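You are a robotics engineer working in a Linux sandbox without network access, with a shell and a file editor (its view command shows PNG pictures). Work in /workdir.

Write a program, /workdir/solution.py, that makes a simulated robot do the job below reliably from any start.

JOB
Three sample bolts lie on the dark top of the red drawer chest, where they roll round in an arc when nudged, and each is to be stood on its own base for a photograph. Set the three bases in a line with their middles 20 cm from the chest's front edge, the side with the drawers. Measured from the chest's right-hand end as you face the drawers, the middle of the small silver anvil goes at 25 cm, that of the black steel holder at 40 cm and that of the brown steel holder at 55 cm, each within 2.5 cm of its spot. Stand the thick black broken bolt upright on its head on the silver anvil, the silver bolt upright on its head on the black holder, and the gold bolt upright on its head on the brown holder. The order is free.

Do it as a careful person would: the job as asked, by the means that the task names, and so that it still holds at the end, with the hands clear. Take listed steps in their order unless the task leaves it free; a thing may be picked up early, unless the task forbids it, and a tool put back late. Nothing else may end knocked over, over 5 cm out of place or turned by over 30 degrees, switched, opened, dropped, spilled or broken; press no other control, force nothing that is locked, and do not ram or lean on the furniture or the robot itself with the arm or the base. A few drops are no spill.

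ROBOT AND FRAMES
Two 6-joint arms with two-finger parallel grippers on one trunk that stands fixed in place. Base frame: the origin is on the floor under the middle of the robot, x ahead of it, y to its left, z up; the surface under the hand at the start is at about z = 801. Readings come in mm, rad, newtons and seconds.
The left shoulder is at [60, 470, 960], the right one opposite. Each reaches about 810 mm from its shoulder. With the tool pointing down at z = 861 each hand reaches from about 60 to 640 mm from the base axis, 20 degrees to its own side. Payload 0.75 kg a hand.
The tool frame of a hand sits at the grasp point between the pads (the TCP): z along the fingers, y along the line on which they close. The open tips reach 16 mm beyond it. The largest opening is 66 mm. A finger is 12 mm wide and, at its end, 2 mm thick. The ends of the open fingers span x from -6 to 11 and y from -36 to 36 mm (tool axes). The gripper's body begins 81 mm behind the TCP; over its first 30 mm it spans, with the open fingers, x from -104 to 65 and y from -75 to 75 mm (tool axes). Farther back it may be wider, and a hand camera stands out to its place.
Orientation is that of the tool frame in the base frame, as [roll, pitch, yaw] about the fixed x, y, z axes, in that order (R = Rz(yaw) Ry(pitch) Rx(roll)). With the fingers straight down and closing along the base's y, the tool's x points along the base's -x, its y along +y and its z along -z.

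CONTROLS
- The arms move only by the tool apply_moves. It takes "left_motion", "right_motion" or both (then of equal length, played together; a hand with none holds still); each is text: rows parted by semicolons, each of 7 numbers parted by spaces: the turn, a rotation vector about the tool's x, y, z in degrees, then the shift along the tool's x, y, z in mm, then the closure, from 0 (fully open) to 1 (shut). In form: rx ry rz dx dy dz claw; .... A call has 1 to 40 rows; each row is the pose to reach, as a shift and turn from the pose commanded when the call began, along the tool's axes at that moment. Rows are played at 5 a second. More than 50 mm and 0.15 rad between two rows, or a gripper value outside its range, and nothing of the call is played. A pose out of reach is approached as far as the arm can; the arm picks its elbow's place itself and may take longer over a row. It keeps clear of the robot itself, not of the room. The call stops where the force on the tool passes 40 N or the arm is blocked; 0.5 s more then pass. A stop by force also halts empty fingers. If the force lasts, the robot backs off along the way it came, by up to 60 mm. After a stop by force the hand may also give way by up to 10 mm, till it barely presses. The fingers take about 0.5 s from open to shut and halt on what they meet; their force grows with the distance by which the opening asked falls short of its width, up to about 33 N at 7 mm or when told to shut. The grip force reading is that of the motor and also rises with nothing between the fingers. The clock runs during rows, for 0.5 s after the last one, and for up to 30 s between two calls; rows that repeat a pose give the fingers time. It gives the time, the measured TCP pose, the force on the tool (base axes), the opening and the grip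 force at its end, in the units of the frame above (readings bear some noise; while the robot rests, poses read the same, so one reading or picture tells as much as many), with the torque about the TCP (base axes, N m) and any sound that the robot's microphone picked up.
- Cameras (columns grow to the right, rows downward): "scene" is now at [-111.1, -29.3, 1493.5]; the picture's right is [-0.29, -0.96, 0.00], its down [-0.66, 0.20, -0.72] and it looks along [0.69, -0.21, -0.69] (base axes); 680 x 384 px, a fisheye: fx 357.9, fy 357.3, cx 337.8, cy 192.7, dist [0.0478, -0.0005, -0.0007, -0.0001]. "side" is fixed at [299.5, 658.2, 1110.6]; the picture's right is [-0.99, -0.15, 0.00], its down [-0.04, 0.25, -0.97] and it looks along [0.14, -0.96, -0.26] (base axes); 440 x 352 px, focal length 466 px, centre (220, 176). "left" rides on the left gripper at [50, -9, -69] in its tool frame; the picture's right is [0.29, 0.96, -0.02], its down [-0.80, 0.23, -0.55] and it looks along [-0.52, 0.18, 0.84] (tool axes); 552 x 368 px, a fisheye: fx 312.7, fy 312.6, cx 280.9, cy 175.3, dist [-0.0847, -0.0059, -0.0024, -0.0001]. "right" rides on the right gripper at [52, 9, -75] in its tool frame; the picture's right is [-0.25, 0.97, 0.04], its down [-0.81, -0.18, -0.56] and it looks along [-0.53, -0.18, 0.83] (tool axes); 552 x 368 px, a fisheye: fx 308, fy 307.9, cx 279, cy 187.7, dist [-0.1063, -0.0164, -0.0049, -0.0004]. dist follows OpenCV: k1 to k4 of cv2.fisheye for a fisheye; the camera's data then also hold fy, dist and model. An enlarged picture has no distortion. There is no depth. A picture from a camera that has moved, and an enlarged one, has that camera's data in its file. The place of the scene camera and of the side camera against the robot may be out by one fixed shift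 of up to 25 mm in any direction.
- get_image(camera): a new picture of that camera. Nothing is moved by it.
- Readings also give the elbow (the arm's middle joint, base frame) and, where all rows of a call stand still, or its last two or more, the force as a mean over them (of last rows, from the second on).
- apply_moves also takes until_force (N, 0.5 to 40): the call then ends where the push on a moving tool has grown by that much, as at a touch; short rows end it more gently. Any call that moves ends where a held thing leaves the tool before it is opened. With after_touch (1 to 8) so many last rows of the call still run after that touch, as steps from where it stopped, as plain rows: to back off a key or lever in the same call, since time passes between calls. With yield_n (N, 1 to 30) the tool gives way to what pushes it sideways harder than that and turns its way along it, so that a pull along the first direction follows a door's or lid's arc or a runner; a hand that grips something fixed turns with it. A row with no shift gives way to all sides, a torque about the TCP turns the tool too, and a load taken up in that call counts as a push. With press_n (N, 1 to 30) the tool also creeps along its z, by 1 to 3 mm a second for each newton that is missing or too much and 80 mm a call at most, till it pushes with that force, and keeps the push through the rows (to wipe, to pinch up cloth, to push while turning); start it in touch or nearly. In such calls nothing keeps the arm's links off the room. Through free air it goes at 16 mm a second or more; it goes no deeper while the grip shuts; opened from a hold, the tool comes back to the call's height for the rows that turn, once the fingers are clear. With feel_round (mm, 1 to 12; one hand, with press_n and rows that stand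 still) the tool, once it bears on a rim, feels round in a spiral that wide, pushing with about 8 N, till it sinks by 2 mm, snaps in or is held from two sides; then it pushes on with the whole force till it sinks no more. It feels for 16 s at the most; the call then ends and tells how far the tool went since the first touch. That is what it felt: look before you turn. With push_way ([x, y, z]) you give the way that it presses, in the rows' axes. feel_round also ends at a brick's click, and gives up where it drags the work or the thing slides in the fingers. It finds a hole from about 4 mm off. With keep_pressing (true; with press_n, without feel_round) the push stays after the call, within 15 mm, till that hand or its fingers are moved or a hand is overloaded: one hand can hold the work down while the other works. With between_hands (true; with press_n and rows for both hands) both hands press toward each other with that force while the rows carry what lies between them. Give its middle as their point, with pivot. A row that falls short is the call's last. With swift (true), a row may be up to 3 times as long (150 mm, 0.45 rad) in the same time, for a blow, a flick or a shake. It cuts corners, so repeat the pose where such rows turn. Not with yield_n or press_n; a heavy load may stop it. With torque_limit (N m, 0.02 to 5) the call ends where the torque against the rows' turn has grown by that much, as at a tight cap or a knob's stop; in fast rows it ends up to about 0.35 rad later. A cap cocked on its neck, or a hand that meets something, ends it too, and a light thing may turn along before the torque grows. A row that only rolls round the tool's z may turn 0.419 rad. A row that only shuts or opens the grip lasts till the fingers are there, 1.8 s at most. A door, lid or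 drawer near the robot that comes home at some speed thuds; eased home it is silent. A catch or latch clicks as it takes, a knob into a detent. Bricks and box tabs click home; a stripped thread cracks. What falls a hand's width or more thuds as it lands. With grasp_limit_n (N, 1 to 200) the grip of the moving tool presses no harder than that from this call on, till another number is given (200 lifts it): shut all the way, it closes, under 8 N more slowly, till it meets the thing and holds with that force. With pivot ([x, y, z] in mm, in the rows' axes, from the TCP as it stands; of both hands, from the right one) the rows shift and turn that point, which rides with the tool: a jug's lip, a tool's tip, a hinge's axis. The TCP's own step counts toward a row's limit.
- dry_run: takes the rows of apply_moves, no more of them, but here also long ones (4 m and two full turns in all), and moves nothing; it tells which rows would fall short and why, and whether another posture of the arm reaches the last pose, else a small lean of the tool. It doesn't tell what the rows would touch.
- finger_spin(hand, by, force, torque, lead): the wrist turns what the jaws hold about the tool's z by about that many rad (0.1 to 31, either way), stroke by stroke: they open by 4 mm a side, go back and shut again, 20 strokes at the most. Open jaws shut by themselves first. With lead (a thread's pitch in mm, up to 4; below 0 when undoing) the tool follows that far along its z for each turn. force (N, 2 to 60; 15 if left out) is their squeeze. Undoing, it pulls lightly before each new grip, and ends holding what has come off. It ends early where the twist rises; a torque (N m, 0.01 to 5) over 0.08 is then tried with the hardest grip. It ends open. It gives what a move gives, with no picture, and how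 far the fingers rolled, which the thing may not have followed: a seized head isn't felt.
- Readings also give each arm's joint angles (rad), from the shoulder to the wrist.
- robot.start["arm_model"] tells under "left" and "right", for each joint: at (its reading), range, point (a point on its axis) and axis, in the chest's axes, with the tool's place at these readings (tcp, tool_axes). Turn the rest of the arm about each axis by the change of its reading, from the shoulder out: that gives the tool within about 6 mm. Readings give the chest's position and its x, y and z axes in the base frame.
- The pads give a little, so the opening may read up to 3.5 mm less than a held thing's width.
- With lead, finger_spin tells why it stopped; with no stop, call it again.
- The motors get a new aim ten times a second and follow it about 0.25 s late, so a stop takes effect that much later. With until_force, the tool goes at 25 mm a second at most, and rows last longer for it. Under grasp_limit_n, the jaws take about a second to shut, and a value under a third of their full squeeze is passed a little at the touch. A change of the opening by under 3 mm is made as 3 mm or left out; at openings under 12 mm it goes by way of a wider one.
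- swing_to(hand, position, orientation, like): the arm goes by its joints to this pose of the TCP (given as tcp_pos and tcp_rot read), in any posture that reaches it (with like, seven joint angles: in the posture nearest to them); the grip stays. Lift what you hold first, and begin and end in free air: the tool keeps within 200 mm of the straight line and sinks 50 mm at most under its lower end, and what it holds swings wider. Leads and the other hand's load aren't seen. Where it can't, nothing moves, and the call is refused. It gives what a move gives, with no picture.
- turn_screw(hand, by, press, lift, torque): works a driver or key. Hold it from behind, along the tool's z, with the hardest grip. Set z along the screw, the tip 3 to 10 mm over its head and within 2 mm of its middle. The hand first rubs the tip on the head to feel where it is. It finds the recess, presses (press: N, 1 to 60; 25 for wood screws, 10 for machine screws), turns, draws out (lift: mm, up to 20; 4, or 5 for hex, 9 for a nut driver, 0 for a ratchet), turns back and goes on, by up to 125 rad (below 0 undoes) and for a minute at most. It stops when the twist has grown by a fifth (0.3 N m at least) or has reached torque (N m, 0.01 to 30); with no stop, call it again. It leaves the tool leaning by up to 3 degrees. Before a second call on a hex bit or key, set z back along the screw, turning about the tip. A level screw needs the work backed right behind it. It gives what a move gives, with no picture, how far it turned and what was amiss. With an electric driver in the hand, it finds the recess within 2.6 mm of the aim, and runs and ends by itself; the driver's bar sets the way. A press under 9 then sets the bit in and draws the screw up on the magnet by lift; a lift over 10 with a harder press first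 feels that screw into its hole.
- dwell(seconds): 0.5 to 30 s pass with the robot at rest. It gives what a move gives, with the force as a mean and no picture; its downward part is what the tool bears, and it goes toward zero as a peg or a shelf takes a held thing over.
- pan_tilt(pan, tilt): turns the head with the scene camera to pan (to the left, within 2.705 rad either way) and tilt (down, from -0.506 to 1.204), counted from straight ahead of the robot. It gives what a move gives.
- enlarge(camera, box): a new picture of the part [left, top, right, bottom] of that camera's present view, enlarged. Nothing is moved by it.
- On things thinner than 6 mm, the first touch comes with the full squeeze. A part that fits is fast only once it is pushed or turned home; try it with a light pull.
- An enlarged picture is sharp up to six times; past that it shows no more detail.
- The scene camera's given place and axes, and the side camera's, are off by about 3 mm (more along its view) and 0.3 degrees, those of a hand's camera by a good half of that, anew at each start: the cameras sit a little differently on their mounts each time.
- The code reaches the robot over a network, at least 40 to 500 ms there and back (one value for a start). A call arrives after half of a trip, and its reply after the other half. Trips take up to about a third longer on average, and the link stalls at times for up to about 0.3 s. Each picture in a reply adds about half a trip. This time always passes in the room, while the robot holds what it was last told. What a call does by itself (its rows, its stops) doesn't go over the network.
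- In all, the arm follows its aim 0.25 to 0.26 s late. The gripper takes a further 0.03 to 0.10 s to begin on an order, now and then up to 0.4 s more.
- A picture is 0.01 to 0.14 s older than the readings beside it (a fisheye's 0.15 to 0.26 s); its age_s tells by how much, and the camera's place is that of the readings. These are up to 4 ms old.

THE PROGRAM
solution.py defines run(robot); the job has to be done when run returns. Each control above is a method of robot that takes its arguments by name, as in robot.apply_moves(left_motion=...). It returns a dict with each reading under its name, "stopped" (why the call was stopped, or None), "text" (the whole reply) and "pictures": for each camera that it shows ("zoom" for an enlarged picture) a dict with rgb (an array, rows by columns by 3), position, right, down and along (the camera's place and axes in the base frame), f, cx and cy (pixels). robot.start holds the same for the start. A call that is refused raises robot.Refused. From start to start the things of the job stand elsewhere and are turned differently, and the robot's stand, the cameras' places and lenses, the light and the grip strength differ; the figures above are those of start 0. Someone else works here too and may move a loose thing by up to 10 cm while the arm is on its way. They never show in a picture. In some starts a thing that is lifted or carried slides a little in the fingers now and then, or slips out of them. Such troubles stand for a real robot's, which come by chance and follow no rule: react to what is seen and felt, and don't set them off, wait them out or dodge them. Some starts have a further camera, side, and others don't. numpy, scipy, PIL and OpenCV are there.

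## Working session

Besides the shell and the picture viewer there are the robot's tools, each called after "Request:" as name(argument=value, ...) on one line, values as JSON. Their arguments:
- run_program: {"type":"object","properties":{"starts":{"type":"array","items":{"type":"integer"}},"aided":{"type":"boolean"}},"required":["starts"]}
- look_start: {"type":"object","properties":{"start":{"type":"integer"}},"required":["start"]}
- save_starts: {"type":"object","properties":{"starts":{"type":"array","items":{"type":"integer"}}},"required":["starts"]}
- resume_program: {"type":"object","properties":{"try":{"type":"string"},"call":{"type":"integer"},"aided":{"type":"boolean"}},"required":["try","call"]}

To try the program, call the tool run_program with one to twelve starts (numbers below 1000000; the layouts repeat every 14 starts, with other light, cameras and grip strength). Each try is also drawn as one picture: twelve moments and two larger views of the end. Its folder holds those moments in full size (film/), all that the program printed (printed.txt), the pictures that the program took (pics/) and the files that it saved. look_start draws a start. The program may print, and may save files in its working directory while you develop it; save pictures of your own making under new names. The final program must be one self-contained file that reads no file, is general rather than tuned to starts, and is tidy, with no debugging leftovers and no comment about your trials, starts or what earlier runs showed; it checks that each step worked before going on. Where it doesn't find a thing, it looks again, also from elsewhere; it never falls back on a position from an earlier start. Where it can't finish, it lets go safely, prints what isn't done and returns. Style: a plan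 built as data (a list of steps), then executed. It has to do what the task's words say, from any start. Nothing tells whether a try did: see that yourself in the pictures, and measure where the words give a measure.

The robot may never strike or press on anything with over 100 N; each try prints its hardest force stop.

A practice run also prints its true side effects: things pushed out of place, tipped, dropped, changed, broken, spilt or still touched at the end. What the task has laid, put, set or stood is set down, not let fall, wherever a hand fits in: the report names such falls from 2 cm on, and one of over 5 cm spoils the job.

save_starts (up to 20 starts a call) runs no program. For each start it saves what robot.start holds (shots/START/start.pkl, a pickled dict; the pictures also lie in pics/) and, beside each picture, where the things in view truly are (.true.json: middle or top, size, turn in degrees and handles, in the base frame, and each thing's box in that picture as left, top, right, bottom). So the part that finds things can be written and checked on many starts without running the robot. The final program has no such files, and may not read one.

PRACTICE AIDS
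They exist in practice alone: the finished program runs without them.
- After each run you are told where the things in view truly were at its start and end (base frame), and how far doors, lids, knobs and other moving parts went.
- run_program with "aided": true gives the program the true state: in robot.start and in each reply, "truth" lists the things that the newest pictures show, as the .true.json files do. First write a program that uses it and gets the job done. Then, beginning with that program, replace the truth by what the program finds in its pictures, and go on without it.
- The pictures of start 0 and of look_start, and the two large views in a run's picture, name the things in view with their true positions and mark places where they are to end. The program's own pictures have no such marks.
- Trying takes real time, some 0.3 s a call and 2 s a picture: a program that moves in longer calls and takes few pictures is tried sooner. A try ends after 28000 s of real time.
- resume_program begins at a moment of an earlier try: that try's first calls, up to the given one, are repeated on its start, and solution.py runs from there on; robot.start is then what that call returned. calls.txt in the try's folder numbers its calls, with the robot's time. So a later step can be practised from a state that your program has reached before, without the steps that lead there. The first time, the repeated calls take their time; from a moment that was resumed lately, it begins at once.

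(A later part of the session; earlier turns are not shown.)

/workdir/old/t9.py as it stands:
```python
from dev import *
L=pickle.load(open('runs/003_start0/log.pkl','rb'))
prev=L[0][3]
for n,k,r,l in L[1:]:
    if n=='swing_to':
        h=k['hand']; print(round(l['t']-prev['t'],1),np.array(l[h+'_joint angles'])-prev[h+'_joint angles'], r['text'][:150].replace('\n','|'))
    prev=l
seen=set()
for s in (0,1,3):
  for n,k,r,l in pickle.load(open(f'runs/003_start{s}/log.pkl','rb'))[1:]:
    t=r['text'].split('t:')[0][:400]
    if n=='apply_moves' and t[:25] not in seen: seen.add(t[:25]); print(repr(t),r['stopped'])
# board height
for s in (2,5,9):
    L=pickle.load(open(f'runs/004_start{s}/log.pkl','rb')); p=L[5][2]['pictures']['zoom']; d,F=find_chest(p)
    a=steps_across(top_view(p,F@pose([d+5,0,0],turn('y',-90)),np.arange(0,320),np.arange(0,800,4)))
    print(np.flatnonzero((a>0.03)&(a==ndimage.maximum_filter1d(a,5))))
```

```bash
cd /workdir && cat src/f_plan.py
```

```text
# ---------------------------------------------------------------- the plan

ORDER = ("black holder", "brown holder", "gold bolt", "silver bolt", "anvil", "broken bolt")
STANDOFF = 100  # from so far back a hand first looks at a thing
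SPARE = 28      # the fingers open so much wider than a thing
NO_STEP = np.inf, None

# An arm takes a thing at a slant, with the tool and joints so, and leaves it as goal,
# on the base of that name or else on the top.
Step = namedtuple("Step", "words arm thing slant tool posture goal base")


def cheapest(options):
    return min(options, key=lambda option: option[0], default=NO_STEP)


def hold(thing, slant):
    """A thing's pose in the tool frame, where the fingers slant so much toward its foot."""
    height = thing.size * thing.shape.drums[0][2] + (17 if thing.is_bolt else 16)
    axes = turn("y", 90 + slant)
    return inverse(pose(UP * height - axes @ PADS, axes))


def way_off(thing, tool):
    """The direction from which the fingers come to a thing, and in which they leave it."""
    return -tool[:3, 2] if thing.upright else UP


def stance(world, arm, thing, held, others, near=None):
    """The best (cost, posture) for having the hand on a thing that sits in it as held."""
    unturned = inverse(held)
    if thing.upright:
        turns = range(0, 360, 10)
    else:
        turns = [heading(-thing.place[2, :3]) - heading(unturned[:3, 2])]
    points = hand_points(min(thing.thickness + SPARE, OPEN))
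    doubt, options = 0.06 * np.linalg.norm(points, axis=1), []
    for degrees in turns:
        tool = thing.place @ pose(axes=turn("z", degrees)) @ unturned
        ways = STANDOFF * way_off(thing, tool), 35 * UP
        for q in arm.solutions(tool):
            cost = 0.5 * q[3] ** 2 + 0.3 * q[5] ** 2 + (max(0, 1.4 - q[2]) / 0.35) ** 2
            cost += 0 if near is None else 0.3 * np.abs(q - near).max()
            if cost > cheapest(options)[0]:
                continue
            lines = [arm.line(q, shifted(tool, way), 35) for way in ways]
            if None in lines:
                continue
            passed, at = np.vstack(lines), apply(tool, points)
            room = min((at[:, 2] - TOP - doubt)[points[:, 2] < -25].min(),
                       *[(world.distance(at + part * way, others) - doubt).min()
                         for way in ways for part in (0, 0.3, 0.6, 1)])
            bend = min((passed - JOINTS_FROM).min(), (JOINTS_TO - passed).min(),
                       np.abs(passed[:, 4]).min() - 0.1)
            if room > 3 and bend > 0.08:
                options.append((cost + (max(0, 30 - room) / 8) ** 2
                                + (max(0, 0.33 - bend) / 0.12) ** 2, q))
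    return cheapest(options)


def best_step(world, arms, things, words, goal, base=None):
    """The best (cost, step) that brings a thing to a goal."""
    thing = things[goal.name]
    others = [other for other in things.values() if other is not thing]
    if is_laden(things, thing):
        return NO_STEP
    if thing.is_bolt:
        slants = (20, 15, 25, 10, 30, 5, 40, 50) if goal.upright else (0, -10, 10, -20, 20, -30, 30)
    else:
        slants = (70, 60, 80, 50, 90, 40, 30)
    options = []
    for (rank, slant), arm in itertools.product(enumerate(slants), arms):
        held = hold(thing, slant)
        cost = 0.06 * rank ** 2 + world.failures[arm, thing.name, slant] ** 2
        if cost > cheapest(options)[0]:
            continue
        taking, posture = stance(world, arm, thing, held, others)
        if cost + taking < cheapest(options)[0]:
            step = Step(words, arm, thing, slant, arm.tool_at(posture), posture, goal, base)
            leaving, _ = stance(world, arm, goal, held, others, posture)
            options.append((cost + taking + leaving, step))
    return cheapest(options)


def is_laden(things, thing):
    return thing.upright and any(other.upright and np.linalg.norm(other.foot - thing.top) < 22
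                                 for other in things.values())


def is_done(world, things, name):
    thing = things.get(name)
    if not thing or not thing.upright or (name in world.fallen and thing is world.things[name]):
        return False
    if name in SPOT_OF:
        return np.linalg.norm(thing.foot - world.spot(name)) < (19 if is_laden(things, thing) else 13)
    return (is_done(world, things, BASE_OF[name])
            and np.linalg.norm(thing.foot - things[BASE_OF[name]].top) < 6)


def is_free(world, things, goal, margin):
    others = [other for other in things.values() if other.name != goal.name]
    return world.distance(goal.skin(), others).min() > margin


def final_step(world, arms, things, name):
    """The best (cost, step) that brings a thing to where the job wants it."""
    thing = things[name]
    if name in SPOT_OF:
        goal = thing.at(pose(world.spot(name)))
        if is_free(world, things, goal, 12):
            return best_step(world, arms, things, f"set the {name} on its spot", goal)
    elif is_done(world, things, BASE_OF[name]):
        base = things[BASE_OF[name]]
        return best_step(world, arms, things, f"stand the {name} on the {base.name}",
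                         thing.at(pose(base.top)), base.name)
    return NO_STEP


def free_places(world, things, thing):
    """The thing at free places on the top, off the others' spots, the nearest first."""
    resting = thing.resting(thing.is_bolt, heading(world.chest[:3, 0]))
    taken = world.clutter + [world.spot(name) for name in SPOT_OF if name != thing.name]
    places = [resting.moved(apply(world.chest, [back, left, -TOP]))
              for back in (90, 140, 190) for left in range(80, 850, 50)]
    return sorted((place for place in places
                   if is_free(world, things, place, 35) and place.distance(taken).min() > 45),
                  key=lambda place: np.linalg.norm(place.middle - thing.middle))


def detour(world, arms, things, name, helped, limit):
    """The best (cost, step) that puts a thing elsewhere so that a final step gets easier."""
    options = [(limit, None)]
    for goal in free_places(world, things, things[name])[:16]:
        cost, step = best_step(world, arms, things, f"move the {name} to a handier place", goal)
        if cost + 3 < cheapest(options)[0]:
            after = cheapest(final_step(world, arms, {**things, name: goal}, n) for n in helped)
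            options.append((cost + 3 + after[0], step))
    return cheapest(options[1:])


def next_step(world, arms, things):
    """A step for the first open task that is easy enough, or else the easiest way on."""
    names = [name for name in ORDER if name in things and not is_done(world, things, name)]
    options = []
    for name in names:
        options.append(final_step(world, arms, things, name))
        if options[-1][0] > 5 and (name in SPOT_OF or is_done(world, things, BASE_OF[name])):
            options.append(detour(world, arms, things, name, [name], options[-1][0]))
        if cheapest(options)[0] < 10:
            return cheapest(options)[1]
    for name in names:
        options.append(detour(world, arms, things, name, [n for n in names if n != name],
                              cheapest(options)[0]))
    return cheapest(options)[1]


def make_plan(world, arms):
    """The list of steps that leads from what is seen now to the finished job."""
    things, plan = dict(world.things), []
    while len(plan) < 12 and (step := next_step(world, arms, things)):
        plan.append(step)
        things[step.goal.name] = step.goal
    return plan
```

```bash
cd /workdir && cat src/g_steps.py
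```

```text
# ---------------------------------------------------------------- doing a step

def sight(arm, thing, *reaches):
    """Look for a thing with the hand's camera, near where it is expected and then farther."""
    picture = arm.picture()
    if arm.load:
        arm.see_load(picture)
    for reach in reaches:
        if sighting := arm.sight(picture, thing, reach):
            return sighting
    raise Setback(f"the {arm.side} hand does not see the {thing.name} where it was")


def first_look(world, arm, thing):
    """Sight a thing; the scene camera tells whether a surprise is due to it or to the hand."""
    sighting = sight(arm, thing, 48, 80)
    if (sighting.surprise > 12 or not arm.sightings) and not world.still_there(thing):
        arm.travel(arm.rest)
        if not world.still_there(thing):
            raise Setback(f"the {thing.name} has been moved")
        arm.travel(sighting.joints)
    arm.correct(sighting)


def take(world, step):
    """Come up to a thing, looking at it again and again, grip it and lift it."""
    arm, thing, way = step.arm, step.thing, way_off(step.thing, step.tool)
    arm.grip(thing.thickness + SPARE)
    standoff = shifted(step.tool, STANDOFF * way)
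    arm.travel(arm.solve(standoff, step.posture))
    first_look(world, arm, thing)
    arm.settle(standoff, 15)
    for distance, reach, tolerance in ((50, 20, 7), (22, 12, 4), (0, 10, 3)):
        goal = shifted(step.tool, distance * way)
        for _ in range(3):
            arm.settle(goal, 0.7 * tolerance)
            sighting = sight(arm, thing, reach)
            arm.correct(sighting)
            if arm.miss(goal) < tolerance:
                break
        else:
            raise Setback(f"the {arm.side} hand does not get to the {thing.name}")
    arm.grip(0)
    if abs(arm.width + 1.5 - thing.thickness) > 4:
        arm.grip(thing.thickness + SPARE)
        raise Setback(f"the {arm.side} hand did not get a proper hold of the {thing.name}")
    arm.load = sighting.seen
    del world.things[thing.name]
    arm.settle(shifted(arm.tool, 30 * UP), 6)
    arm.see_load(arm.picture())


def placing(arm, tool, goal):
    """The tool pose, as near the given one as may be, that has the load at its goal."""
    held = tool @ arm.load.place
    axes = turn_between(held[:3, 2], goal.axis) @ held[:3, :3]
    return pose(goal.foot, axes) @ inverse(arm.load.place)


def touch_down(arm, goal, step, beyond):
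    """Sink step by step over a pose until the load rests and the hand sinks no more."""
    trail = []
    while len(trail) < 3 or trail[-3][0] - arm.tool[2, 3] > 0.6 * step:
        height = arm.tool[2, 3]
        if height < goal[2, 3] - beyond:
            raise Setback(f"nothing is felt under the {arm.load.name}")
        trail.append((height, arm.ordered))
        arm.glide(shifted(goal, UP * (height - step - goal[2, 3])))
    arm.play([trail[-3][1]])


def set_on_top(arm, posture, goal):
    tool = arm.tool_at(posture)
    arm.travel(arm.solve(shifted(tool, 30 * UP), posture))
    arm.see_load(arm.picture())
    tool = placing(arm, tool, goal)
    arm.settle(shifted(tool, 30 * UP), 8)
    arm.glide(shifted(tool, 15 * UP), pace=5)
    touch_down(arm, tool, 3.5, 25)


def beside(arm, tool, back, aside, up, nod=0):
    """A pose off the given one, with the fingers nodding down by so many degrees."""
    way = unit(tool[:3, 2] * [-1, -1, 0])
    return shifted(tool @ pose(axes=turn("y", nod)),
                   back * way + aside * arm.sign * np.cross(UP, way) + up * UP)


def come_beside(world, arm, posture, goal, base, side):
    """Carry a bolt up to its base from one side, where it does not hide the base."""
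    tool = arm.tool_at(posture)
    for up, nod in itertools.product((-5, 10, 25), (15, 10, 5, 0)):
        far, near = (85, 55 * side, up, nod), (30, 50 * side, up, min(nod, (up + 5) / 2))
        paths = [arm.line(posture, beside(arm, tool, *place), 20) for place in (far, near)]
        if all(paths) and min(arm.room(q, world.others(base.name)) for q in sum(paths, [])) > 18:
            break
    else:
        raise Setback(f"there is no room on that side of the {base.name}")
    arm.travel(paths[0][-1])
    sighting = sight(arm, base, 30, 50)
    if sighting.surprise > 15 and not world.still_there(base):
        raise Setback(f"the {base.name} seems to have been moved")
    arm.correct(sighting)
    arm.settle(beside(arm, placing(arm, tool, goal), *near), 4)
    arm.correct(sight(arm, base, 14))
    arm.settle(beside(arm, placing(arm, tool, goal), 27, 45 * side, 12), 3)


def set_on_base(world, arm, posture, goal, base):
    """Bring a held bolt over its base, with both in the hand's view, and lower it."""
    def look():
        picture = arm.picture()
        arm.see_load(picture)
        if sighting := arm.sight(picture, base, 5, least=0.3):
            arm.correct(sighting)
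        return placing(arm, tool, goal)

    tool = arm.tool_at(posture)
    if not any(arm.width > EMPTY and attempt(come_beside, world, arm, posture, goal, base, side)
               for side in (1, -1)):
        raise Setback(f"the {goal.name} did not get to the {base.name}")
    aim = placing(arm, tool, goal)
    for height, tolerance in ((10, 3), (4, 1.5)):
        for _ in range(3):
            arm.settle(shifted(aim, height * UP), 0.8 * tolerance)
            aim = look()
            if arm.miss(shifted(aim, height * UP)) < tolerance:
                break
    touch_down(arm, aim, 2, 10)
    look()
    if np.linalg.norm((arm.held.foot - base.top)[:2]) > 4.5 or angle(arm.held.axis, UP) > 5:
        raise Setback(f"the {goal.name} does not stand squarely on the {base.name}")


def let_go(world, arm, thing, opening):
    """Open the fingers gently and draw them away from a thing that rests."""
    arm.load, world.things[thing.name] = None, thing
    world.fallen.discard(thing.name)
    for width in (arm.width + 5, arm.width + 12, opening):
        arm.grip(width)
    arm.glide(shifted(arm.tool, 70 * way_off(thing, arm.tool)), pace=7)


def leave(world, arm, goal, base=None):
    """Carry the load to its goal, on a base or on the top, and let go of it there."""
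    _, posture = stance(world, arm, goal, arm.load.place, world.things.values(), arm.joints)
    if posture is None:
        raise Setback(f"the {goal.name} cannot be put there as it is held")
    if base:
        set_on_base(world, arm, posture, goal, base)
    else:
        set_on_top(arm, posture, goal)
    rested = placing(arm, arm.tool, goal) @ arm.load.place
    let_go(world, arm, goal.at(rested), OPEN if base else goal.thickness + SPARE)


def execute(world, step):
    print(step.words)
    base = world.things.get(step.base)
    take(world, step)
    leave(world, step.arm, step.goal.at(pose(base.top)) if base else step.goal, base)
    step.arm.travel(step.arm.rest)


def check(world):
    """See that everything is where the plan expects it."""
    expected = dict(world.things)
    world.survey()
    for name, thing in expected.items():
        seen = world.things.get(name)
        if (not seen or np.linalg.norm([seen.foot - thing.foot, seen.top - thing.top]) > 20
                or is_done(world, expected, name) > is_done(world, world.things, name)):
            raise Setback(f"the {name} is not where the plan expects it")


# ---------------------------------------------------------------- after a setback

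def rise(arm, height):
    """Lift the hand: straight up, or else along its fingers or toward its shoulder."""
    tool = arm.tool
    for way in (UP, -tool[:3, 2], unit(UP + unit(arm.shoulder - tool[:3, 3]))):
        if arm.line(arm.joints, shifted(tool, height * way), 10):
            return arm.settle(shifted(tool, height * way), 10, tries=2)
    arm.travel(arm.solve(shifted(tool, height * UP), arm.joints))


def put_down_here(world, arm):
    attempt(touch_down, arm, arm.tool, 4, arm.held.middle[2] - TOP)
    if arm.still_holds():
        let_go(world, arm, arm.held, OPEN)


def recover(world, step):
    """Put back what is still held, and bring the hand clear."""
    arm, thing = step.arm, step.thing
    places = [thing] * int(thing.foot[2] < TOP + 30) + free_places(world, world.things, thing)
    for place in places[:8]:
        if arm.still_holds() and is_free(world, world.things, place, 5):
            if arm.room(arm.joints, world.things.values()) < 15:
                attempt(rise, arm, 25)
            attempt(leave, world, arm, place)
    if arm.still_holds():
        attempt(put_down_here, world, arm)
    for _ in range(3):
        if arm.tool[2, 3] < TOP + 180:
            attempt(rise, arm, 60)
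        if attempt(arm.travel, arm.rest):
            break


# ---------------------------------------------------------------- the job

def search_by_hand(world, arm, across):
    """Look for the missing things with a hand's camera from over the top's front."""
    front = apply(world.chest, [40, across, 220])
    arm.grip(OPEN)
    arm.travel(arm.solve(pose(front, turn("y", 180)), arm.rest))
    if world.things:
        nearest = min(world.things.values(), key=lambda thing: thing.distance([front])[0])
        if sighting := arm.sight(arm.picture(), nearest, 48):
            arm.correct(sighting)
    picture = arm.picture()
    world.search(picture, lambda point: picture)


def look_around(world, arms):
    """Find all things; for one that is missing, look again from elsewhere."""
    world.survey()
    for outlook in OUTLOOKS[1:]:
        if world.missing():
            world.face(outlook)
            world.search(world.overview(), world.close_up)
    for arm, places in zip(arms, ((560, 760), (350, 150))):
        for across in places:
            if world.missing():
                attempt(search_by_hand, world, arm, across)
        attempt(arm.travel, arm.rest)


def work(world, arms):
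    """Plan and execute; after a setback look and plan anew, until nothing is left to do."""
    for _ in range(14):
        look_around(world, arms)
        plan = make_plan(world, arms)
        if not plan:
            return
        for step in plan:
            if not attempt(execute, world, step):
                world.failures[step.arm, step.thing.name, step.slant] += 1
                recover(world, step)
                break
            if not attempt(check, world):
                break
    look_around(world, arms)


def run(robot):
    world = World(robot)
    arms = [Arm(robot, world, side) for side in ("left", "right")]
    for arm in arms:
        attempt(arm.swing, arm.rest)
    if any(attempt(world.measure_chest, outlook) for outlook in OUTLOOKS):
        work(world, arms)
    undone = [f"the {name} does not stand on " + (f"the {BASE_OF[name]}" if name in BASE_OF else "its spot")
              for name in SHAPES if not is_done(world, world.things, name)]
    print("Not done: " + "; ".join(undone) if undone else "Done: each bolt stands on its base.")
```

```bash
cd /workdir && cat src/c_pictures.py src/d_world.py
```

```text
# ---------------------------------------------------------------- pictures

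CELL = 3    # pixels to a square of the coarse search


def camera_axes(picture):
    return np.array([picture["right"], picture["down"], picture["along"]], float)


def carried(picture, by):
    """The picture with its camera's pose changed by a pose."""
    right, down, along = camera_axes(picture) @ by[:3, :3].T
    return dict(picture, position=apply(by, picture["position"]),
                right=right, down=down, along=along)


def project(picture, points):
    """The pixels at which a picture shows the given points."""
    local = (np.asarray(points, float) - picture["position"]) @ camera_axes(picture).T
    x, y, z = np.moveaxis(local, -1, 0)
    if "dist" in picture:
        off_axis = np.hypot(x, y) + 1e-9
        theta = np.minimum(np.arctan2(off_axis, z), 1.15)
        gain = theta * np.polyval([*picture["dist"][::-1], 1], theta ** 2) / off_axis
    else:
        gain = 1 / np.maximum(z, 1e-3)
    return np.stack([picture["cx"] + picture["f"] * gain * x,
                     picture["cy"] + picture.get("fy", picture["f"]) * gain * y], axis=-1)


def sample(image, pixels):
    return cv2.remap(image, pixels.astype(np.float32), None, cv2.INTER_LINEAR,
                     borderMode=cv2.BORDER_REPLICATE)


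def within(image, pixels, margin=0):
    size = np.array(image.shape[1::-1]) - 1
    return ((pixels >= margin) & (pixels <= size - margin)).all(axis=-1)


def contrast(gx, gy, nx, ny, polarity=0):
    """How steeply a picture changes across an edge, less its change along the edge."""
    across, along = gx * nx + gy * ny, gy * nx - gx * ny
    steep = np.sqrt((across ** 2).mean(axis=-1))
    steep = np.where(polarity * across.sum(axis=-1) < 0, 0.1 * steep, steep)
    return np.maximum(steep - 1.5 * np.sqrt((along ** 2).mean(axis=-1)), 0)


class View:
    """A picture redrawn as if aimed at a point, at so many pixels a mm there.

    Screens are convex solids that hide what lies behind them.
    """

    def __init__(self, picture, centre, reach, density, screens=()):
        self.eye, self.density, self.screens = np.array(picture["position"]), density, screens
        axes = Rotation.from_matrix(camera_axes(picture)).as_matrix()
        self.axes = axes @ turn_between(axes[2], unit(centre - self.eye)).T
        self.f = density * np.linalg.norm(centre - self.eye)
        self.half = int(reach * density)
        grid = np.dstack(np.meshgrid(*[np.arange(2 * self.half + 1.0)] * 2))
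        source = project(picture, self.eye + 100 * self.rays(grid))
        shrink = np.linalg.norm(source[self.half, self.half + 1] - source[self.half, self.half])
        image = picture["rgb"].astype(np.float32)
        image = cv2.GaussianBlur(image, (0, 0), max(0.5, 0.45 * shrink))
        self.rgb = sample(image, source)
        self.valid = ndimage.binary_erosion(within(image, source, 1), iterations=2)
        smooth = cv2.GaussianBlur(self.rgb, (0, 0), 0.8)
        self.gx = cv2.Sobel(smooth, -1, 1, 0, scale=1 / 8) * self.valid[..., None]
        self.gy = cv2.Sobel(smooth, -1, 0, 1, scale=1 / 8) * self.valid[..., None]
        size = np.sqrt((self.gx ** 2 + self.gy ** 2).mean(axis=2))[self.valid]
        self.grain = 0.4 + 2.5 * (np.percentile(size, 35) if size.size else 1)

    def rays(self, pixels):
        flat = (pixels - self.half) / self.f
        return unit(np.concatenate([flat, np.ones_like(flat[..., :1])], axis=-1) @ self.axes)

    def pixels(self, points):
        local = (points - self.eye) @ self.axes.T
        return self.half + self.f * local[..., :2] / np.maximum(local[..., 2:], 1e-3)

    def shows(self, points):
        pixels = self.pixels(points)
        shown = within(self.rgb, pixels)
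        column, row = pixels[shown].round().astype(int).T
        shown[shown] = self.valid[row, column]
        for planes in self.screens:
            shown &= ~hidden_by(planes, points, self.eye)
        return shown

    def outline(self, thing):
        """A thing's edges here: points, normals, polarity, weights and the share in view."""
        axes = thing.place[:3, :3]
        points, tangents, bright, weight = thing.shape.edges(
            (self.eye - thing.foot) @ axes / thing.size)
        points = apply(thing.place, thing.size * points)
        pixels = self.pixels(points)
        tangents = self.pixels(points + tangents @ axes.T) - pixels
        weight = weight * np.minimum(1, np.linalg.norm(tangents, axis=1) / self.density)
        normals = unit(tangents[:, ::-1] * [1, -1])
        to_bright = self.pixels(points + bright @ axes.T) - pixels
        polarity = np.sign((to_bright * normals).sum(axis=1).round(3))
        keep = self.shows(points)
        share = weight[keep].sum() / (weight.sum() + 1e-9)
        return points[keep], normals[keep], polarity[keep], weight[keep], share

    def tint(self, thing):
        """The logarithm of the colour inside a thing's outline, against the top around it."""
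        points = self.outline(thing)[0]
        inner = (points + thing.foot + np.outer((points - thing.foot) @ thing.axis, thing.axis)) / 2
        inner = np.vstack([inner[self.shows(inner)], thing.middle])
        return np.log((np.median(sample(self.rgb, self.pixels(inner)[None])[0], axis=0) + 10)
                      / (np.percentile(self.rgb[self.valid], 40, axis=0) + 10))

    def colour(self, thing):
        red, green, blue = self.tint(thing)
        if green - blue > 0.33:
            return "gold"
        return "brown" if red - green > 0.25 else "black" if green < -0.5 else "silver"

    def nearest_edges(self, pixels, normals, polarity, window):
        """For each edge point: how far off the likeliest edge is, and how clear it is."""
        steps = np.arange(-np.ceil(2 * window) - 1, np.ceil(2 * window) + 2)
        lines = pixels[:, None] + normals[:, None] * steps[:, None]
        steep = contrast(sample(self.gx, lines), sample(self.gy, lines),
                         normals[:, :1, None], normals[:, 1:, None], polarity[:, None])
        before, here, after = steep[:, :-2], steep[:, 1:-1], steep[:, 2:]
        offset = steps[1:-1] + np.clip(
            0.5 * (after - before) / np.maximum(2 * here - before - after, 1e-6), -0.5, 0.5)
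        clear = here ** 2 / (here ** 2 + self.grain ** 2) * (here >= before) * (here > after)
        merit = clear * here ** 0.2 * np.exp(-0.5 * (offset / window) ** 2)
        chosen = np.arange(len(pixels)), merit.argmax(axis=1)
        return offset[chosen], clear[chosen]

    def edge_maps(self):
        """For twelve directions: how clear an edge lies in each square of CELL pixels."""
        maps = []
        for direction in np.arange(12, dtype=np.float32) * np.pi / 12:
            steep = contrast(self.gx, self.gy, np.cos(direction), np.sin(direction))
            clear = (steep ** 2 / (steep ** 2 + self.grain ** 2)).astype(np.float32)
            clear = cv2.dilate(clear, np.ones((CELL, CELL), np.uint8))
            maps.append(cv2.GaussianBlur(clear, (0, 0), 0.5 * CELL)[::CELL, ::CELL])
        maps = np.array(maps)
        return maps - 0.6 * maps.mean(axis=0)

    def slide(self, thing, reach):
        """Slide a thing's outline over the view: the best (merit, ray through its middle)."""
        points, normals, _, weight, _ = self.outline(thing)
        if len(points) < 20:
            return []
        span = int(reach * self.density / CELL)
        cells = (self.pixels(points) / CELL).round().astype(int)
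        bins = (np.arctan2(normals[:, 1], normals[:, 0]) * 12 / np.pi).round().astype(int) % 12
        padded = np.pad(self.edge_maps, ((0, 0), (span, span + 2), (span, span + 2)))
        side = 2 * span + 1
        merit = np.zeros((side, side), np.float32)
        for (column, row), direction, share in zip(cells, bins, (weight / weight.sum()).tolist()):
            merit += share * padded[direction, row:row + side, column:column + side]
        peaks = np.argwhere(merit == cv2.dilate(merit, np.ones((5, 5), np.uint8)))
        peaks = peaks[np.argsort(-merit[tuple(peaks.T)])[:2]]
        middle = self.pixels(thing.middle)
        return [(merit[tuple(p)], self.rays(middle + CELL * (p[::-1] - span))) for p in peaks]

    def refine(self, thing, ways, windows=(3, 2, 2, 1.2, 1.2, 0.7, 0.7, 0.5, 0.5)):
        """Draw a thing's edges onto those of the view, by the ways that freedoms() gives."""
        spent = np.zeros(len(ways))
        for window in (*windows, None):
            points, normals, polarity, weight, share = self.outline(thing)
            if len(points) < 20:
                return thing._replace(score=0.0)
            pixels = self.pixels(points)
            offset, clear = self.nearest_edges(pixels, normals, polarity,
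                                               max(1.0, (window or windows[-1]) * self.density))
            if window is None:
                near = np.exp(-0.5 * (offset / max(0.8, 0.5 * self.density)) ** 2)
                score = np.average(clear * near, weights=weight) * min(1, 3 * share)
                return thing._replace(score=score)
            flow = (ways[:, None, :3] + np.cross(ways[:, None, 3:6], points - thing.middle)
                    + ways[:, None, 6:] * (points - thing.foot))
            slopes = ((self.pixels(points + 0.01 * flow) - pixels) * normals).sum(axis=2).T * 100
            spread, step = max(0.5, 0.6 * window * self.density), 0 * spent
            for _ in range(3):
                trust = 0.3 * weight * clear / (spread ** 2 + (offset - slopes @ step) ** 2)
                step = np.linalg.solve((slopes.T * trust) @ slopes + np.eye(len(spent)),
                                       (slopes.T * trust) @ offset - spent)
            spent += step
            change = step @ ways
            place = turned_about(thing.middle, spin(change[3:6])) @ thing.place
            thing = Thing(thing.name, shifted(place, change[:3]), thing.size * (1 + change[6]))


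def freedoms(shift=(0, 0, 0), degrees=(0, 0, 0), growth=0, axes=np.eye(3)):
    """The ways in which a thing may be off, each at its likely size.

    A row holds a shift (3), a turn about its middle (3) and a growth about its foot (1).
    """
    rows = np.diag([*shift, *np.radians(degrees), growth])
    rows[:, :3], rows[:, 3:6] = rows[:, :3] @ axes.T, rows[:, 3:6] @ axes.T
    return rows[np.abs(rows).sum(axis=1) > 0]


def best_fit(view, thing, guesses, ways):
    """Refine the likeliest of the guesses, which are (merit, thing), and keep the best."""
    likeliest = sorted(guesses, key=lambda guess: -guess[0])[:4]
    return max((view.refine(guess, ways) for _, guess in likeliest),
               key=lambda fit: fit.score, default=thing._replace(score=0.0))


def find_resting(view, variants, reach, growth=0):
    """The best fit near a view's middle among variants of a thing, each kept at its height."""
    def on_ray(thing, ray):
        return thing.moved(view.eye - thing.middle
                           + ray * (thing.middle[2] - view.eye[2]) / ray[2])

    guesses = [(merit, on_ray(thing, ray)) for thing in variants
               for merit, ray in view.slide(on_ray(thing, view.axes[2]), reach)]
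    ways = freedoms((5, 5, 0), (0, 0, 8), growth)
    fit = best_fit(view, variants[0], guesses, ways)
    if fit.is_bolt and not fit.upright:
        rolling = freedoms(degrees=(0, 0, 5), axes=fit.place[:3, :3])
        fit = best_fit(view, fit, [(0, rolled) for rolled in fit.rolls()], np.vstack([ways, rolling]))
    return fit


def find_near(picture, variants, reach, ways, screens):
    """The best fit in a hand's picture among variants of a thing, up to reach mm off."""
    thing = variants[0]
    view = View(picture, thing.middle, thing.shape.length / 2 + 20 + reach, 2.0, screens)
    guesses = []
    for variant, farther in itertools.product(variants, np.arange(-(reach // 12), 1 + reach // 12)):
        sight = variant.middle - view.eye
        distance = np.linalg.norm(sight) + 9 * farther
        guesses += [(merit, variant.moved(ray * distance - sight)) for merit, ray
                    in view.slide(variant.moved(unit(sight) * distance - sight), reach)]
    fit = best_fit(view, thing, guesses + [(np.inf, thing)], ways)
    view = View(picture, fit.middle, thing.shape.length / 2 + 20, 3.0, screens)
    return view.refine(fit, ways, (1, 0.7, 0.7, 0.5, 0.5, 0.4))


# ---------------------------------------------------------------- the chest and what is on it

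DEPTH = 356.0   # of the chest's top, up to the board at its back; it gives the scene its scale
BEVEL = 3.0     # of the top's edges
BOARD = 230.0   # the board's height over the top
COLOUR_OF = {"anvil": "silver", "black holder": "black", "brown holder": "brown",
             "broken bolt": "black", "silver bolt": "silver", "gold bolt": "gold"}
SURE = 0.38     # the least score of a fit that is believed
PLAIN = 0.53    # the same for the last thing of its kind, whatever colour it seems to have
OUTLOOKS = ((-0.17, 0.87), (-0.4, 0.8), (0.1, 0.87), (-0.25, 0.95))     # the head's pan and tilt


def top_view(picture, frame, back, left):
    """A picture redrawn from above: the logarithm of its colours on a grid in a frame."""
    back, left = np.meshgrid(back, left, indexing="ij")
    pixels = project(picture, apply(frame, np.dstack([back, left, 0 * back])))
    return np.log(sample(picture["rgb"].astype(np.float32), pixels) + 10)


def steps_across(strip):
    """How much the colour changes from row to row, over most of a strip's width."""
    change = ndimage.gaussian_filter1d(strip, 1.2, axis=0, order=1)
    return np.abs(np.median(change, axis=1)).max(axis=1)


def first_step(strip):
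    """The row of the first long edge in a strip."""
    size = steps_across(strip)
    rows = np.flatnonzero((size > 0.03) & (size == ndimage.maximum_filter1d(size, 5)))
    if not len(rows):
        raise Setback("an edge of the chest is not in view")
    return rows[0] + 0.0


def find_chest(picture):
    """The top's depth, and a frame at its front right corner: x to the back, y to the left."""
    def far_steps(yaw):
        return steps_across(top_view(picture, pose(UP * TOP, turn("z", yaw)), far, length[::5]))

    far, length, out = np.arange(450, 800), np.arange(-400, 250, 2), np.arange(450)
    yaw = 0
    for offsets in (np.arange(-20, 20, 0.8), np.arange(-0.8, 0.8, 0.1)):
        yaw = max(yaw + offsets, key=lambda trial: (far_steps(trial) ** 2).sum())
    frame, middle = pose(UP * TOP, turn("z", yaw)), far[far_steps(yaw).argmax()] - DEPTH / 2
    back = first_step(top_view(picture, frame, middle + out, length))
    front = first_step(top_view(picture, frame, middle - out, length)) + BEVEL
    right = first_step(top_view(picture, frame, middle + np.arange(-140, 140), -300 - out)
                       .swapaxes(0, 1)) + BEVEL
    if abs(back + front - DEPTH) > 0.1 * DEPTH:
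        raise Setback("the chest's top was not recognised")
    return back + front, frame @ pose([middle - front, -300 - right, 0])


class World:
    """What the cameras have seen: the chest, the job's things and other small things."""

    def __init__(self, robot):
        self.robot, self.camera_shift = robot, pose()
        self.outlook, self.wide, self.close_ups = None, None, []
        self.chest, self.things, self.clutter = None, {}, []
        self.first_seen = {}        # each thing as it was first found, for its size and score
        self.fallen = set()         # the things that slipped out and were not set down since
        self.failures = Counter()   # how often each way of holding a thing came to nothing

    def face(self, outlook):
        if outlook != self.outlook:
            self.robot.pan_tilt(pan=outlook[0], tilt=outlook[1])
            self.robot.dwell(seconds=0.5)
            self.wide = self.robot.get_image(camera="scene")["pictures"]["scene"]
        self.outlook, self.close_ups = outlook, []

    def enlarged(self, pixel, half):
        centre = np.clip(pixel, half, np.array(self.wide["rgb"].shape[1::-1]) - half)
        box = np.r_[centre - half, centre + half].astype(int).tolist()
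        return carried(self.robot.enlarge(camera="scene", box=box)["pictures"]["zoom"],
                       self.camera_shift)

    def overview(self):
        return self.enlarged([self.wide["cx"], self.wide["cy"]], 190)

    def close_up(self, point):
        """An enlarged picture of a point: a new one, unless one of this survey shows it."""
        for picture in self.close_ups:
            if within(picture["rgb"], project(picture, point), len(picture["rgb"]) / 4):
                return picture
        pixel = project(carried(self.wide, self.camera_shift), point)
        self.close_ups.append(self.enlarged(pixel, 56))
        return self.close_ups[-1]

    def measure_chest(self, outlook):
        """Find the chest, and from its depth the camera's height over it."""
        self.face(outlook)
        picture = self.overview()
        depth, _ = find_chest(picture)
        shift = pose(UP * (picture["position"][2] - TOP) * (DEPTH / depth - 1))
        _, self.chest = find_chest(carried(picture, shift))
        self.camera_shift = shift

    def missing(self):
        return [name for name in SHAPES if name not in self.things]

    def others(self, name):
        return [thing for thing in self.things.values() if thing.name != name]

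    def fit(self, picture, point, variants, reach, growth=0):
        """The best fit of a thing near a point, and whether it has the thing's colour."""
        screens = [solid for other in self.others(variants[0].name)
                   if np.linalg.norm(other.middle - point) < 170 for solid in other.solids()]
        view = View(picture, point, 85, 2.0, screens)
        thing = find_resting(view, variants, reach, growth)
        return thing, thing.score > SURE and view.colour(thing) == COLOUR_OF[thing.name]

    def fits(self, name, tipped, spots, close_up):
        """The fits of a standing or tipped thing at the spots, and of a bolt on the bases."""
        thing = self.first_seen.get(name, Thing(name))
        yaws = range(0, 360, 8) if tipped else range(0, 60 if thing.is_bolt else 1, 15)
        variants = [thing.resting(tipped, yaw) for yaw in yaws]
        growth = 0 if thing.is_bolt or name in self.first_seen else 0.05
        places = [(spot, variants) for spot in spots]
        if thing.is_bolt and not tipped:
            places += [(base.top + UP * thing.shape.length / 2,
                        [variant.moved(base.top - base.foot) for variant in variants])
                       for base in self.things.values() if base.upright and not base.is_bolt]
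        return [self.fit(close_up(spot), spot, variants, 40, growth) for spot, variants in places]

    def accept(self, things):
        """Take in the best fits of missing things that do not run into known ones."""
        for thing in sorted(things, key=lambda fit: -fit.score):
            if thing.name not in self.things and all(
                    other.distance([thing.middle])[0] > 3 for other in self.things.values()):
                self.things[thing.name] = thing
                self.first_seen.setdefault(thing.name, thing)

    def busy_spots(self, picture):
        """The places on the top where something with sharp edges lies."""
        back, left = np.arange(9, DEPTH - 6, 2), np.arange(9, 950, 2)
        image = top_view(picture, self.chest, back, left)
        slope = np.hypot(*[ndimage.gaussian_filter(image, (0.8, 0.8, 0), order)
                           for order in ((1, 0, 0), (0, 1, 0))]).max(axis=2)
        busy = ndimage.gaussian_filter(np.minimum(slope / 0.08, 1) ** 2, 6)
        peaks = np.argwhere((busy == ndimage.maximum_filter(busy, 21)) & (busy > 0.4))
        spots = [apply(self.chest, [back[row], left[column], 0]) for row, column in peaks]
        return [spot for spot in spots if within(picture["rgb"], project(picture, spot))]

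    def search(self, overview, close_up):
        """Look for the missing things wherever an overview shows something."""
        spots = self.busy_spots(overview)
        for kind, attitudes in ((SPOT_OF, [False]), (BASE_OF, [True, False]), (SPOT_OF, [True])):
            fits = [fit for name in self.missing() if name in kind for tipped in attitudes
                    for fit in self.fits(name, tipped, spots, close_up)]
            self.accept(thing for thing, has_its_colour in fits if has_its_colour)
            if sum(name in kind for name in self.missing()) == 1:
                self.accept(thing for thing, _ in fits if thing.score > PLAIN)
        self.clutter = [spot for spot in spots if all(
            thing.distance([spot])[0] > 25 for thing in self.things.values())]

    def still_there(self, known):
        """Whether the scene camera shows a thing where it was."""
        self.face(OUTLOOKS[0])
        thing, has_its_colour = self.fit(self.close_up(known.middle), known.middle, [known], 6)
        return has_its_colour and np.linalg.norm(thing.middle - known.middle) < 4

    def survey(self):
        """Find each thing where it was last, or else anywhere on the top."""
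        self.face(OUTLOOKS[0])
        for known in sorted(self.things.values(), key=lambda thing: not thing.is_bolt):
            del self.things[known.name]
            thing, has_its_colour = self.fit(self.close_up(known.middle), known.middle, [known], 30)
            if has_its_colour and thing.score > 0.75 * self.first_seen[thing.name].score:
                self.accept([thing])
        if self.missing():
            self.search(self.overview(), self.close_up)

    def spot(self, name):
        return apply(self.chest, [*SPOT_OF[name], 0])

    def distance(self, points, things):
        """How far each point is from the board and from the given things."""
        back, left, up = apply(inverse(self.chest), points).T
        board = np.linalg.norm(np.maximum([DEPTH - back, -30 - left, up - BOARD], 0), axis=0)
        return np.min([board] + [thing.distance(points) for thing in things], axis=0)
```

```bash
cd /workdir && cat debug_tail.py build.sh rep lg ed.py sh.py t9.py; ls runs | tail -20
```

```text
# ================= development wrapper
import pickle as _pk, time as _time, traceback as _tb, builtins as _bi
np.set_printoptions(precision=1,suppress=True,linewidth=250)
_LOG=[];_CASES=[];_PICS=[];_T=[0]
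def _log(*a): _LOG.append('%5.1f '%_T[0]+' '.join(str(x) for x in a))
def print(*a): _log('##',*a)
def _pid(p):
    for i in range(len(_PICS)-1,-1,-1):
        if _PICS[i] is p['rgb']: break
    else: _PICS.append(p['rgb']); i=len(_PICS)-1
    return dict(p,rgb=i)
def _deg(R): return np.degrees(spin_vector(R))
def _wrap(owner,name):
    def deco(f):
        old=owner[name] if isinstance(owner,dict) else getattr(owner,name)
        new=lambda *a,**k: f(old,*a,**k)
        owner.__setitem__(name,new) if isinstance(owner,dict) else setattr(owner,name,new)
    return deco
@_wrap(globals(),'find_near')
def _(old,picture,variants,reach,ways,screens):
    f=old(picture,variants,reach,ways,screens); t=variants[0]
    _log('  fit#%d'%len(_CASES),'held' if len(variants)>3 else 'sight',t.name,'reach',reach,'score %.2f'%f.score,'d',f.middle-t.middle,'rot',_deg(f.place[:3,:3]@t.place[:3,:3].T))
    _CASES.append(('near',_pid(picture),[tuple(v) for v in variants],reach,ways,screens,tuple(f))); return f
@_wrap(Arm,'correct')
def _(old,s,g):
    old(s,g)
    _log('     hand',s.side,'offs',np.degrees(s.offsets),'shift',s.shift,'twist',_deg(s.twist[:3,:3]),*(('foot-top',s.held.foot-g.thing.top,'tilt',np.degrees(s.held.axis[:2])) if s.load else ()))
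    _CASES.append(('hand',s.side,g.joints,tuple(g.thing),tuple(g.seen),s.load and tuple(s.held)))
@_wrap(World,'still_there')
def _(old,s,t):
    r=old(s,t); _log('  still_there#%d'%(len(_CASES)-1),t.name,r,'%.2f'%_CASES[-1][2][3]); return r
@_wrap(globals(),'let_go')
def _(old,world,arm,thing,opening):
    if thing.foot[2]>TOP+30:
        world.close_ups=[]; _CASES.append(('rest',_pid(world.close_up(thing.middle)),tuple(arm.held),arm.tool,arm.width))
    old(world,arm,thing,opening)
@_wrap(Arm,'see_load')
def _(old,s,*a):
    r=old(s,*a); l=s.load; h=(PADS-l.foot)@l.axis
    _log('     load at %.1f'%h,l.foot+h*l.axis-PADS,'slant %.1f'%(angle(l.axis,UP)-90),'side %.1f'%np.degrees(l.axis[1]),'w',s.width); return r
@_wrap(Arm,'glide')
def _(old,s,goal,*a,**k):
    p=s.tool[:3,3]; r=old(s,goal,*a,**k)
    _log('glide',s.side[0],'by',goal[:3,3]-p,'miss',s.tool[:3,3]-goal[:3,3],_deg(s.tool[:3,:3]@goal[:3,:3].T),'z %.1f'%s.tool[2,3],'lead',(1000*(s.ordered-s.joints)).round().astype(int),'F',s.robot.last[s.side+'_ft_force']); return r
@_wrap(Arm,'swing')
def _(old,s,q):
    r=old(s,q); _log('swing',s.side[0],s.tool_at(q)[:3,3],q.round(2).tolist(),'miss',s.tool[:3,3]-s.tool_at(q)[:3,3],'lead',(1000*(s.ordered-s.joints)).round().astype(int)); return r
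@_wrap(Arm,'grip')
def _(old,s,w,*a,**k):
    p=s.tool[:3,3]; r=old(s,w,*a,**k); _log('grip %.1f'%w,s.width,s.robot.last[s.side+'_finger_force'],'moved',s.tool[:3,3]-p); return r
@_wrap(World,'survey')
def _(old,s,*a,**k):
    b=dict(s.things); r=old(s,*a,**k)
    _log('survey',*['%s %.2f %s%s'%(n[:5],t.score,apply(inverse(s.chest),t.foot).round().astype(int),' d%s'%(t.middle-b[n].middle) if n in b and np.linalg.norm(t.middle-b[n].middle)>1.5 else '') for n,t in sorted(s.things.items())],'missing',set(SHAPES)-set(s.things))
    _CASES.append(('survey',[_pid(p) for p in s.close_ups],s.chest,[tuple(t) for t in b.values()],[tuple(t) for t in s.things.values()])); return r
@_wrap(World,'fit')
def _(old,s,picture,point,variants,reach,growth=0):
    _TINT[0]=None; r=old(s,picture,point,variants,reach,growth); t=r[0]
    if t.score>0.33 or len(variants)==1:
        if len(variants)>1 or not r[1]: _log('  scene#%d'%len(_CASES),t.name,'quick' if len(variants)==1 else 'up' if t.upright else 'lying','%.2f'%t.score,r[1],apply(inverse(s.chest),t.foot).round().astype(int))
        _CASES.append(('scene',_pid(picture),tuple(t),r[1],_TINT[0],len(variants)))
    return r
_TINT=[None]
@_wrap(View,'tint')
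def _(old,s,t): _TINT[0]=old(s,t); return _TINT[0]
@_wrap(Arm,'picture')
def _(old,s):
    p=old(s); _CASES.append(('pic',_pid(p),s.tool,s.width)); return p
@_wrap(Arm,'send')
def _(old,s,ordered,c,**k):
    a=(s.joints,s.ordered,s.leads.copy(),s.rising); old(s,ordered,c,**k); _CASES.append(('move',s.side,*a,ordered,s.joints,s.load and s.load.name,s.robot.name,s.robot.last[s.side+'_ft_force']))
class _Robot:
    def __init__(s,r): s.r=r; s.start=s.last=r.start; s.Refused=r.Refused; s.n=0
    def __getattr__(s,name):
        def call(**k):
            s.n+=1; s.name=name; r=getattr(s.r,name)(**k)
            if 't' in r:
                s.last=r; _T[0]=r['t']
                extra=[l for l in r['text'].split('\n') if l and not l.startswith(('t:','left_','right_','chest','head','left joints allow','right joints allow','stops so far'))]
                if extra or r['stopped']: _log('!! call',s.n,name,r['stopped'],extra)
            return r
        return call
@_wrap(globals(),'run')
def _(old,robot):
    t0=_time.time(); r=_Robot(robot)
    try: old(r)
    except Exception: _log('## CRASH',' / '.join(l.strip() for l in _tb.format_exc().split('\n')[::-1] if '^^' not in l and 'lambda' not in l)[:900])
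    open('log.txt','w').write('\n'.join(_LOG)+'\n')
    _pk.dump((_CASES,[cv2.imencode('.png',p)[1] for p in _PICS]),open('cases.pkl','wb'))
    _bi.print('calls',r.n,'t %.0f'%_T[0],'real %.0f'%(_time.time()-t0),'|'.join(l[9:70].replace('the ','') for l in _LOG if l[6:8]=='##' and not l[9:].startswith(('set the','stand the'))))
#!/bin/bash
cd /workdir; cat src/*.py "$@" > solution.py; python -m py_compile solution.py && wc -l solution.py
#!/bin/bash
# brief report of runs
for d in /workdir/runs/$1_start${2:-*}; do r=$(basename $d); echo "== $r"; W=400 /workdir/lg $r 0 9999 "## [^s]|score 0.([0-3]|4[0-4])|reach (80|50)|still_there.*False|survey.* d\[${3:+|$3}" | python -c "
import sys,re
for l in sys.stdin:
    if 'survey' in l:
        m=[(a,b) for a,b in re.findall(r'(\w+) 0\.\d+ \[[^]]*\] d\[([^]]*)\]',l) if max(abs(float(x)) for x in b.split())>(2 if a in('broke','gold','silve') else 6)]
        if not m: continue
        l=l.split()[0]+' off '+str(m)
    print(re.sub(r' rot .*','',l.strip())[:130])
" | head -40; done
#!/bin/bash
# lg run_start from to [pattern]
awk -v a=${2:-0} -v b=${3:-9999} '($1+0>=a && $1+0<=b) || $1+0==0' /workdir/runs/$1/log.txt | grep -v 'None ..stops so far' | grep -E "${4:-.}" | tr -s ' ' | sed 's/\[ /[/g; s/ \]/]/g' | cut -c1-${W:-230}
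def sub(f,a,b):
    f=f if '/' in f else 'src/'+f
    s=open(f).read(); assert s.count(a)==1,(f,a,s.count(a)); open(f,'w').write(s.replace(a,b))
def cut(f,a,z,b):
    f=f if '/' in f else 'src/'+f
    s=open(f).read(); i=s.index(a); j=s.index(z,i) if z else len(s); open(f,'w').write(s[:i]+b+s[j:])
# sh.py run ids... : draw logged fits
from dev import *
def load(run):
    C,P=pickle.load(open(f'/workdir/runs/{run}/cases.pkl','rb'))
    return C,(lambda p:dict(p,rgb=cv2.imdecode(P[p['rgb']],1)))
def raw(p,items,screens=(),text=''):
    im=(255*(p['rgb']/255.)**0.75).astype(np.uint8)
    for t,col in items:
        P=View(p,t.middle,80,1.0,screens).outline(t)[0]
        for u in project(p,P): cv2.circle(im,tuple(int(a) for a in (u*16).round()),10,col,-1,cv2.LINE_AA,4)
    cv2.putText(im,text,(3,14),0,0.5,(255,255,0),1,cv2.LINE_AA); return im
if __name__=='__main__':
    ims=[]
    for a in sys.argv[1:]:
        if 'start' in a: C,pic=load(a); continue
        c=C[int(a)]
        if c[0]=='near': ims.append(raw(pic(c[1]),[(Thing(*c[2][0]),(255,60,60)),(Thing(*c[6]),(0,255,0))],c[5],'%s %.2f'%(a,c[6][3])))
        if c[0]=='pic': ims.append(raw(pic(c[1]),[],text=a))
        if c[0]=='scene': t=Thing(*c[2]); ims.append(draw(View(pic(c[1]),t.middle,85,2.0),[(t,(0,255,0))],368,'%s %s %.2f'%(a,t.name,t.score)))
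    mont(ims,min(3,len(ims)))
from sh import *
r=FakeCam(0); A={s:Arm(r,None,s) for s in('left','right')}
MASS={None:0,'anvil':.253,'black holder':.382,'brown holder':.422,'broken bolt':.37,'silver bolt':.22,'gold bolt':.22}
rows=[]
for run in sorted(glob.glob('/workdir/runs/*/cases.pkl')):
    run=run.split('/')[-2]
    if run<'007': continue
    C,_=load(run); S=[c for c in C if c[0]=='survey']
    if not S: continue
    size={a[0]:a[2] for a in S[0][4]}
    for c in C:
        if c[0]=='move' and c[9]!='dwell':
            _,side,q0,o0,leads,ris,o1,q,ld,call,F=c; a=A[side]; T=a.as_read(q); out=np.array([np.cos(q[0]),np.sin(q[0]),0])
            f=[np.sin(q[1]+CRANK),np.sin(q[1]+q[2]),T[:3,2]@out,MASS[ld]*size.get(ld,1)**3*((T[:3,3]-a.shoulder)@out)/1000,1]
            rows.append((run,side,ld,f,1000*(q-q0)[1],1000*(o1-q)[1],(T[:3,3]-a.shoulder)@out,q,call))
up=[x for x in rows if x[4]<-12 and x[8]=='apply_moves' and x[5]<-15]; X=np.array([x[3] for x in up]); y=-np.array([x[5] for x in up])
k=optimize.least_squares(lambda k:X@k-y,np.zeros(5),loss='soft_l1').x; print(k,np.median(np.abs(X@k-y)),len(y))
o=sorted([x for x in rows if x[4]<-12 and x[5]<-15],key=lambda x:-k@x[3])
for x in o[:10]: print('moved',x[0],x[1][0],x[2],'%.1f'%(k@x[3]),'dq %.0f lead %.0f r %.0f'%x[4:7],x[7][1:3])
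for x in sorted([x for x in rows if x[4]>-12 and -x[5]>k@x[3]+7],key=lambda x:-k@x[3])[:12]: print('stuck',x[0],x[1][0],x[2],'%.1f'%(k@x[3]),'dq %.0f lead %.0f r %.0f'%x[4:7],x[7][1:3])
dn=[x for x in rows if x[4]>12 and x[8]=='apply_moves' and x[5]>-25]; X=np.array([[k@x[3],1] for x in dn]); y=-np.array([x[5] for x in dn]); kk=optimize.least_squares(lambda k:X@k-y,np.zeros(2),loss='soft_l1').x; print('down',kk,np.median(np.abs(X@kk-y)))
004_start17
004_start2
004_start4
004_start5
004_start6
004_start7
004_start8
004_start9
005_start0
006_start0
006_start1
007_start0
008_start0
008_start1
008_start2
008_start3
009_start2
009_start3
009_start4
009_start5
```

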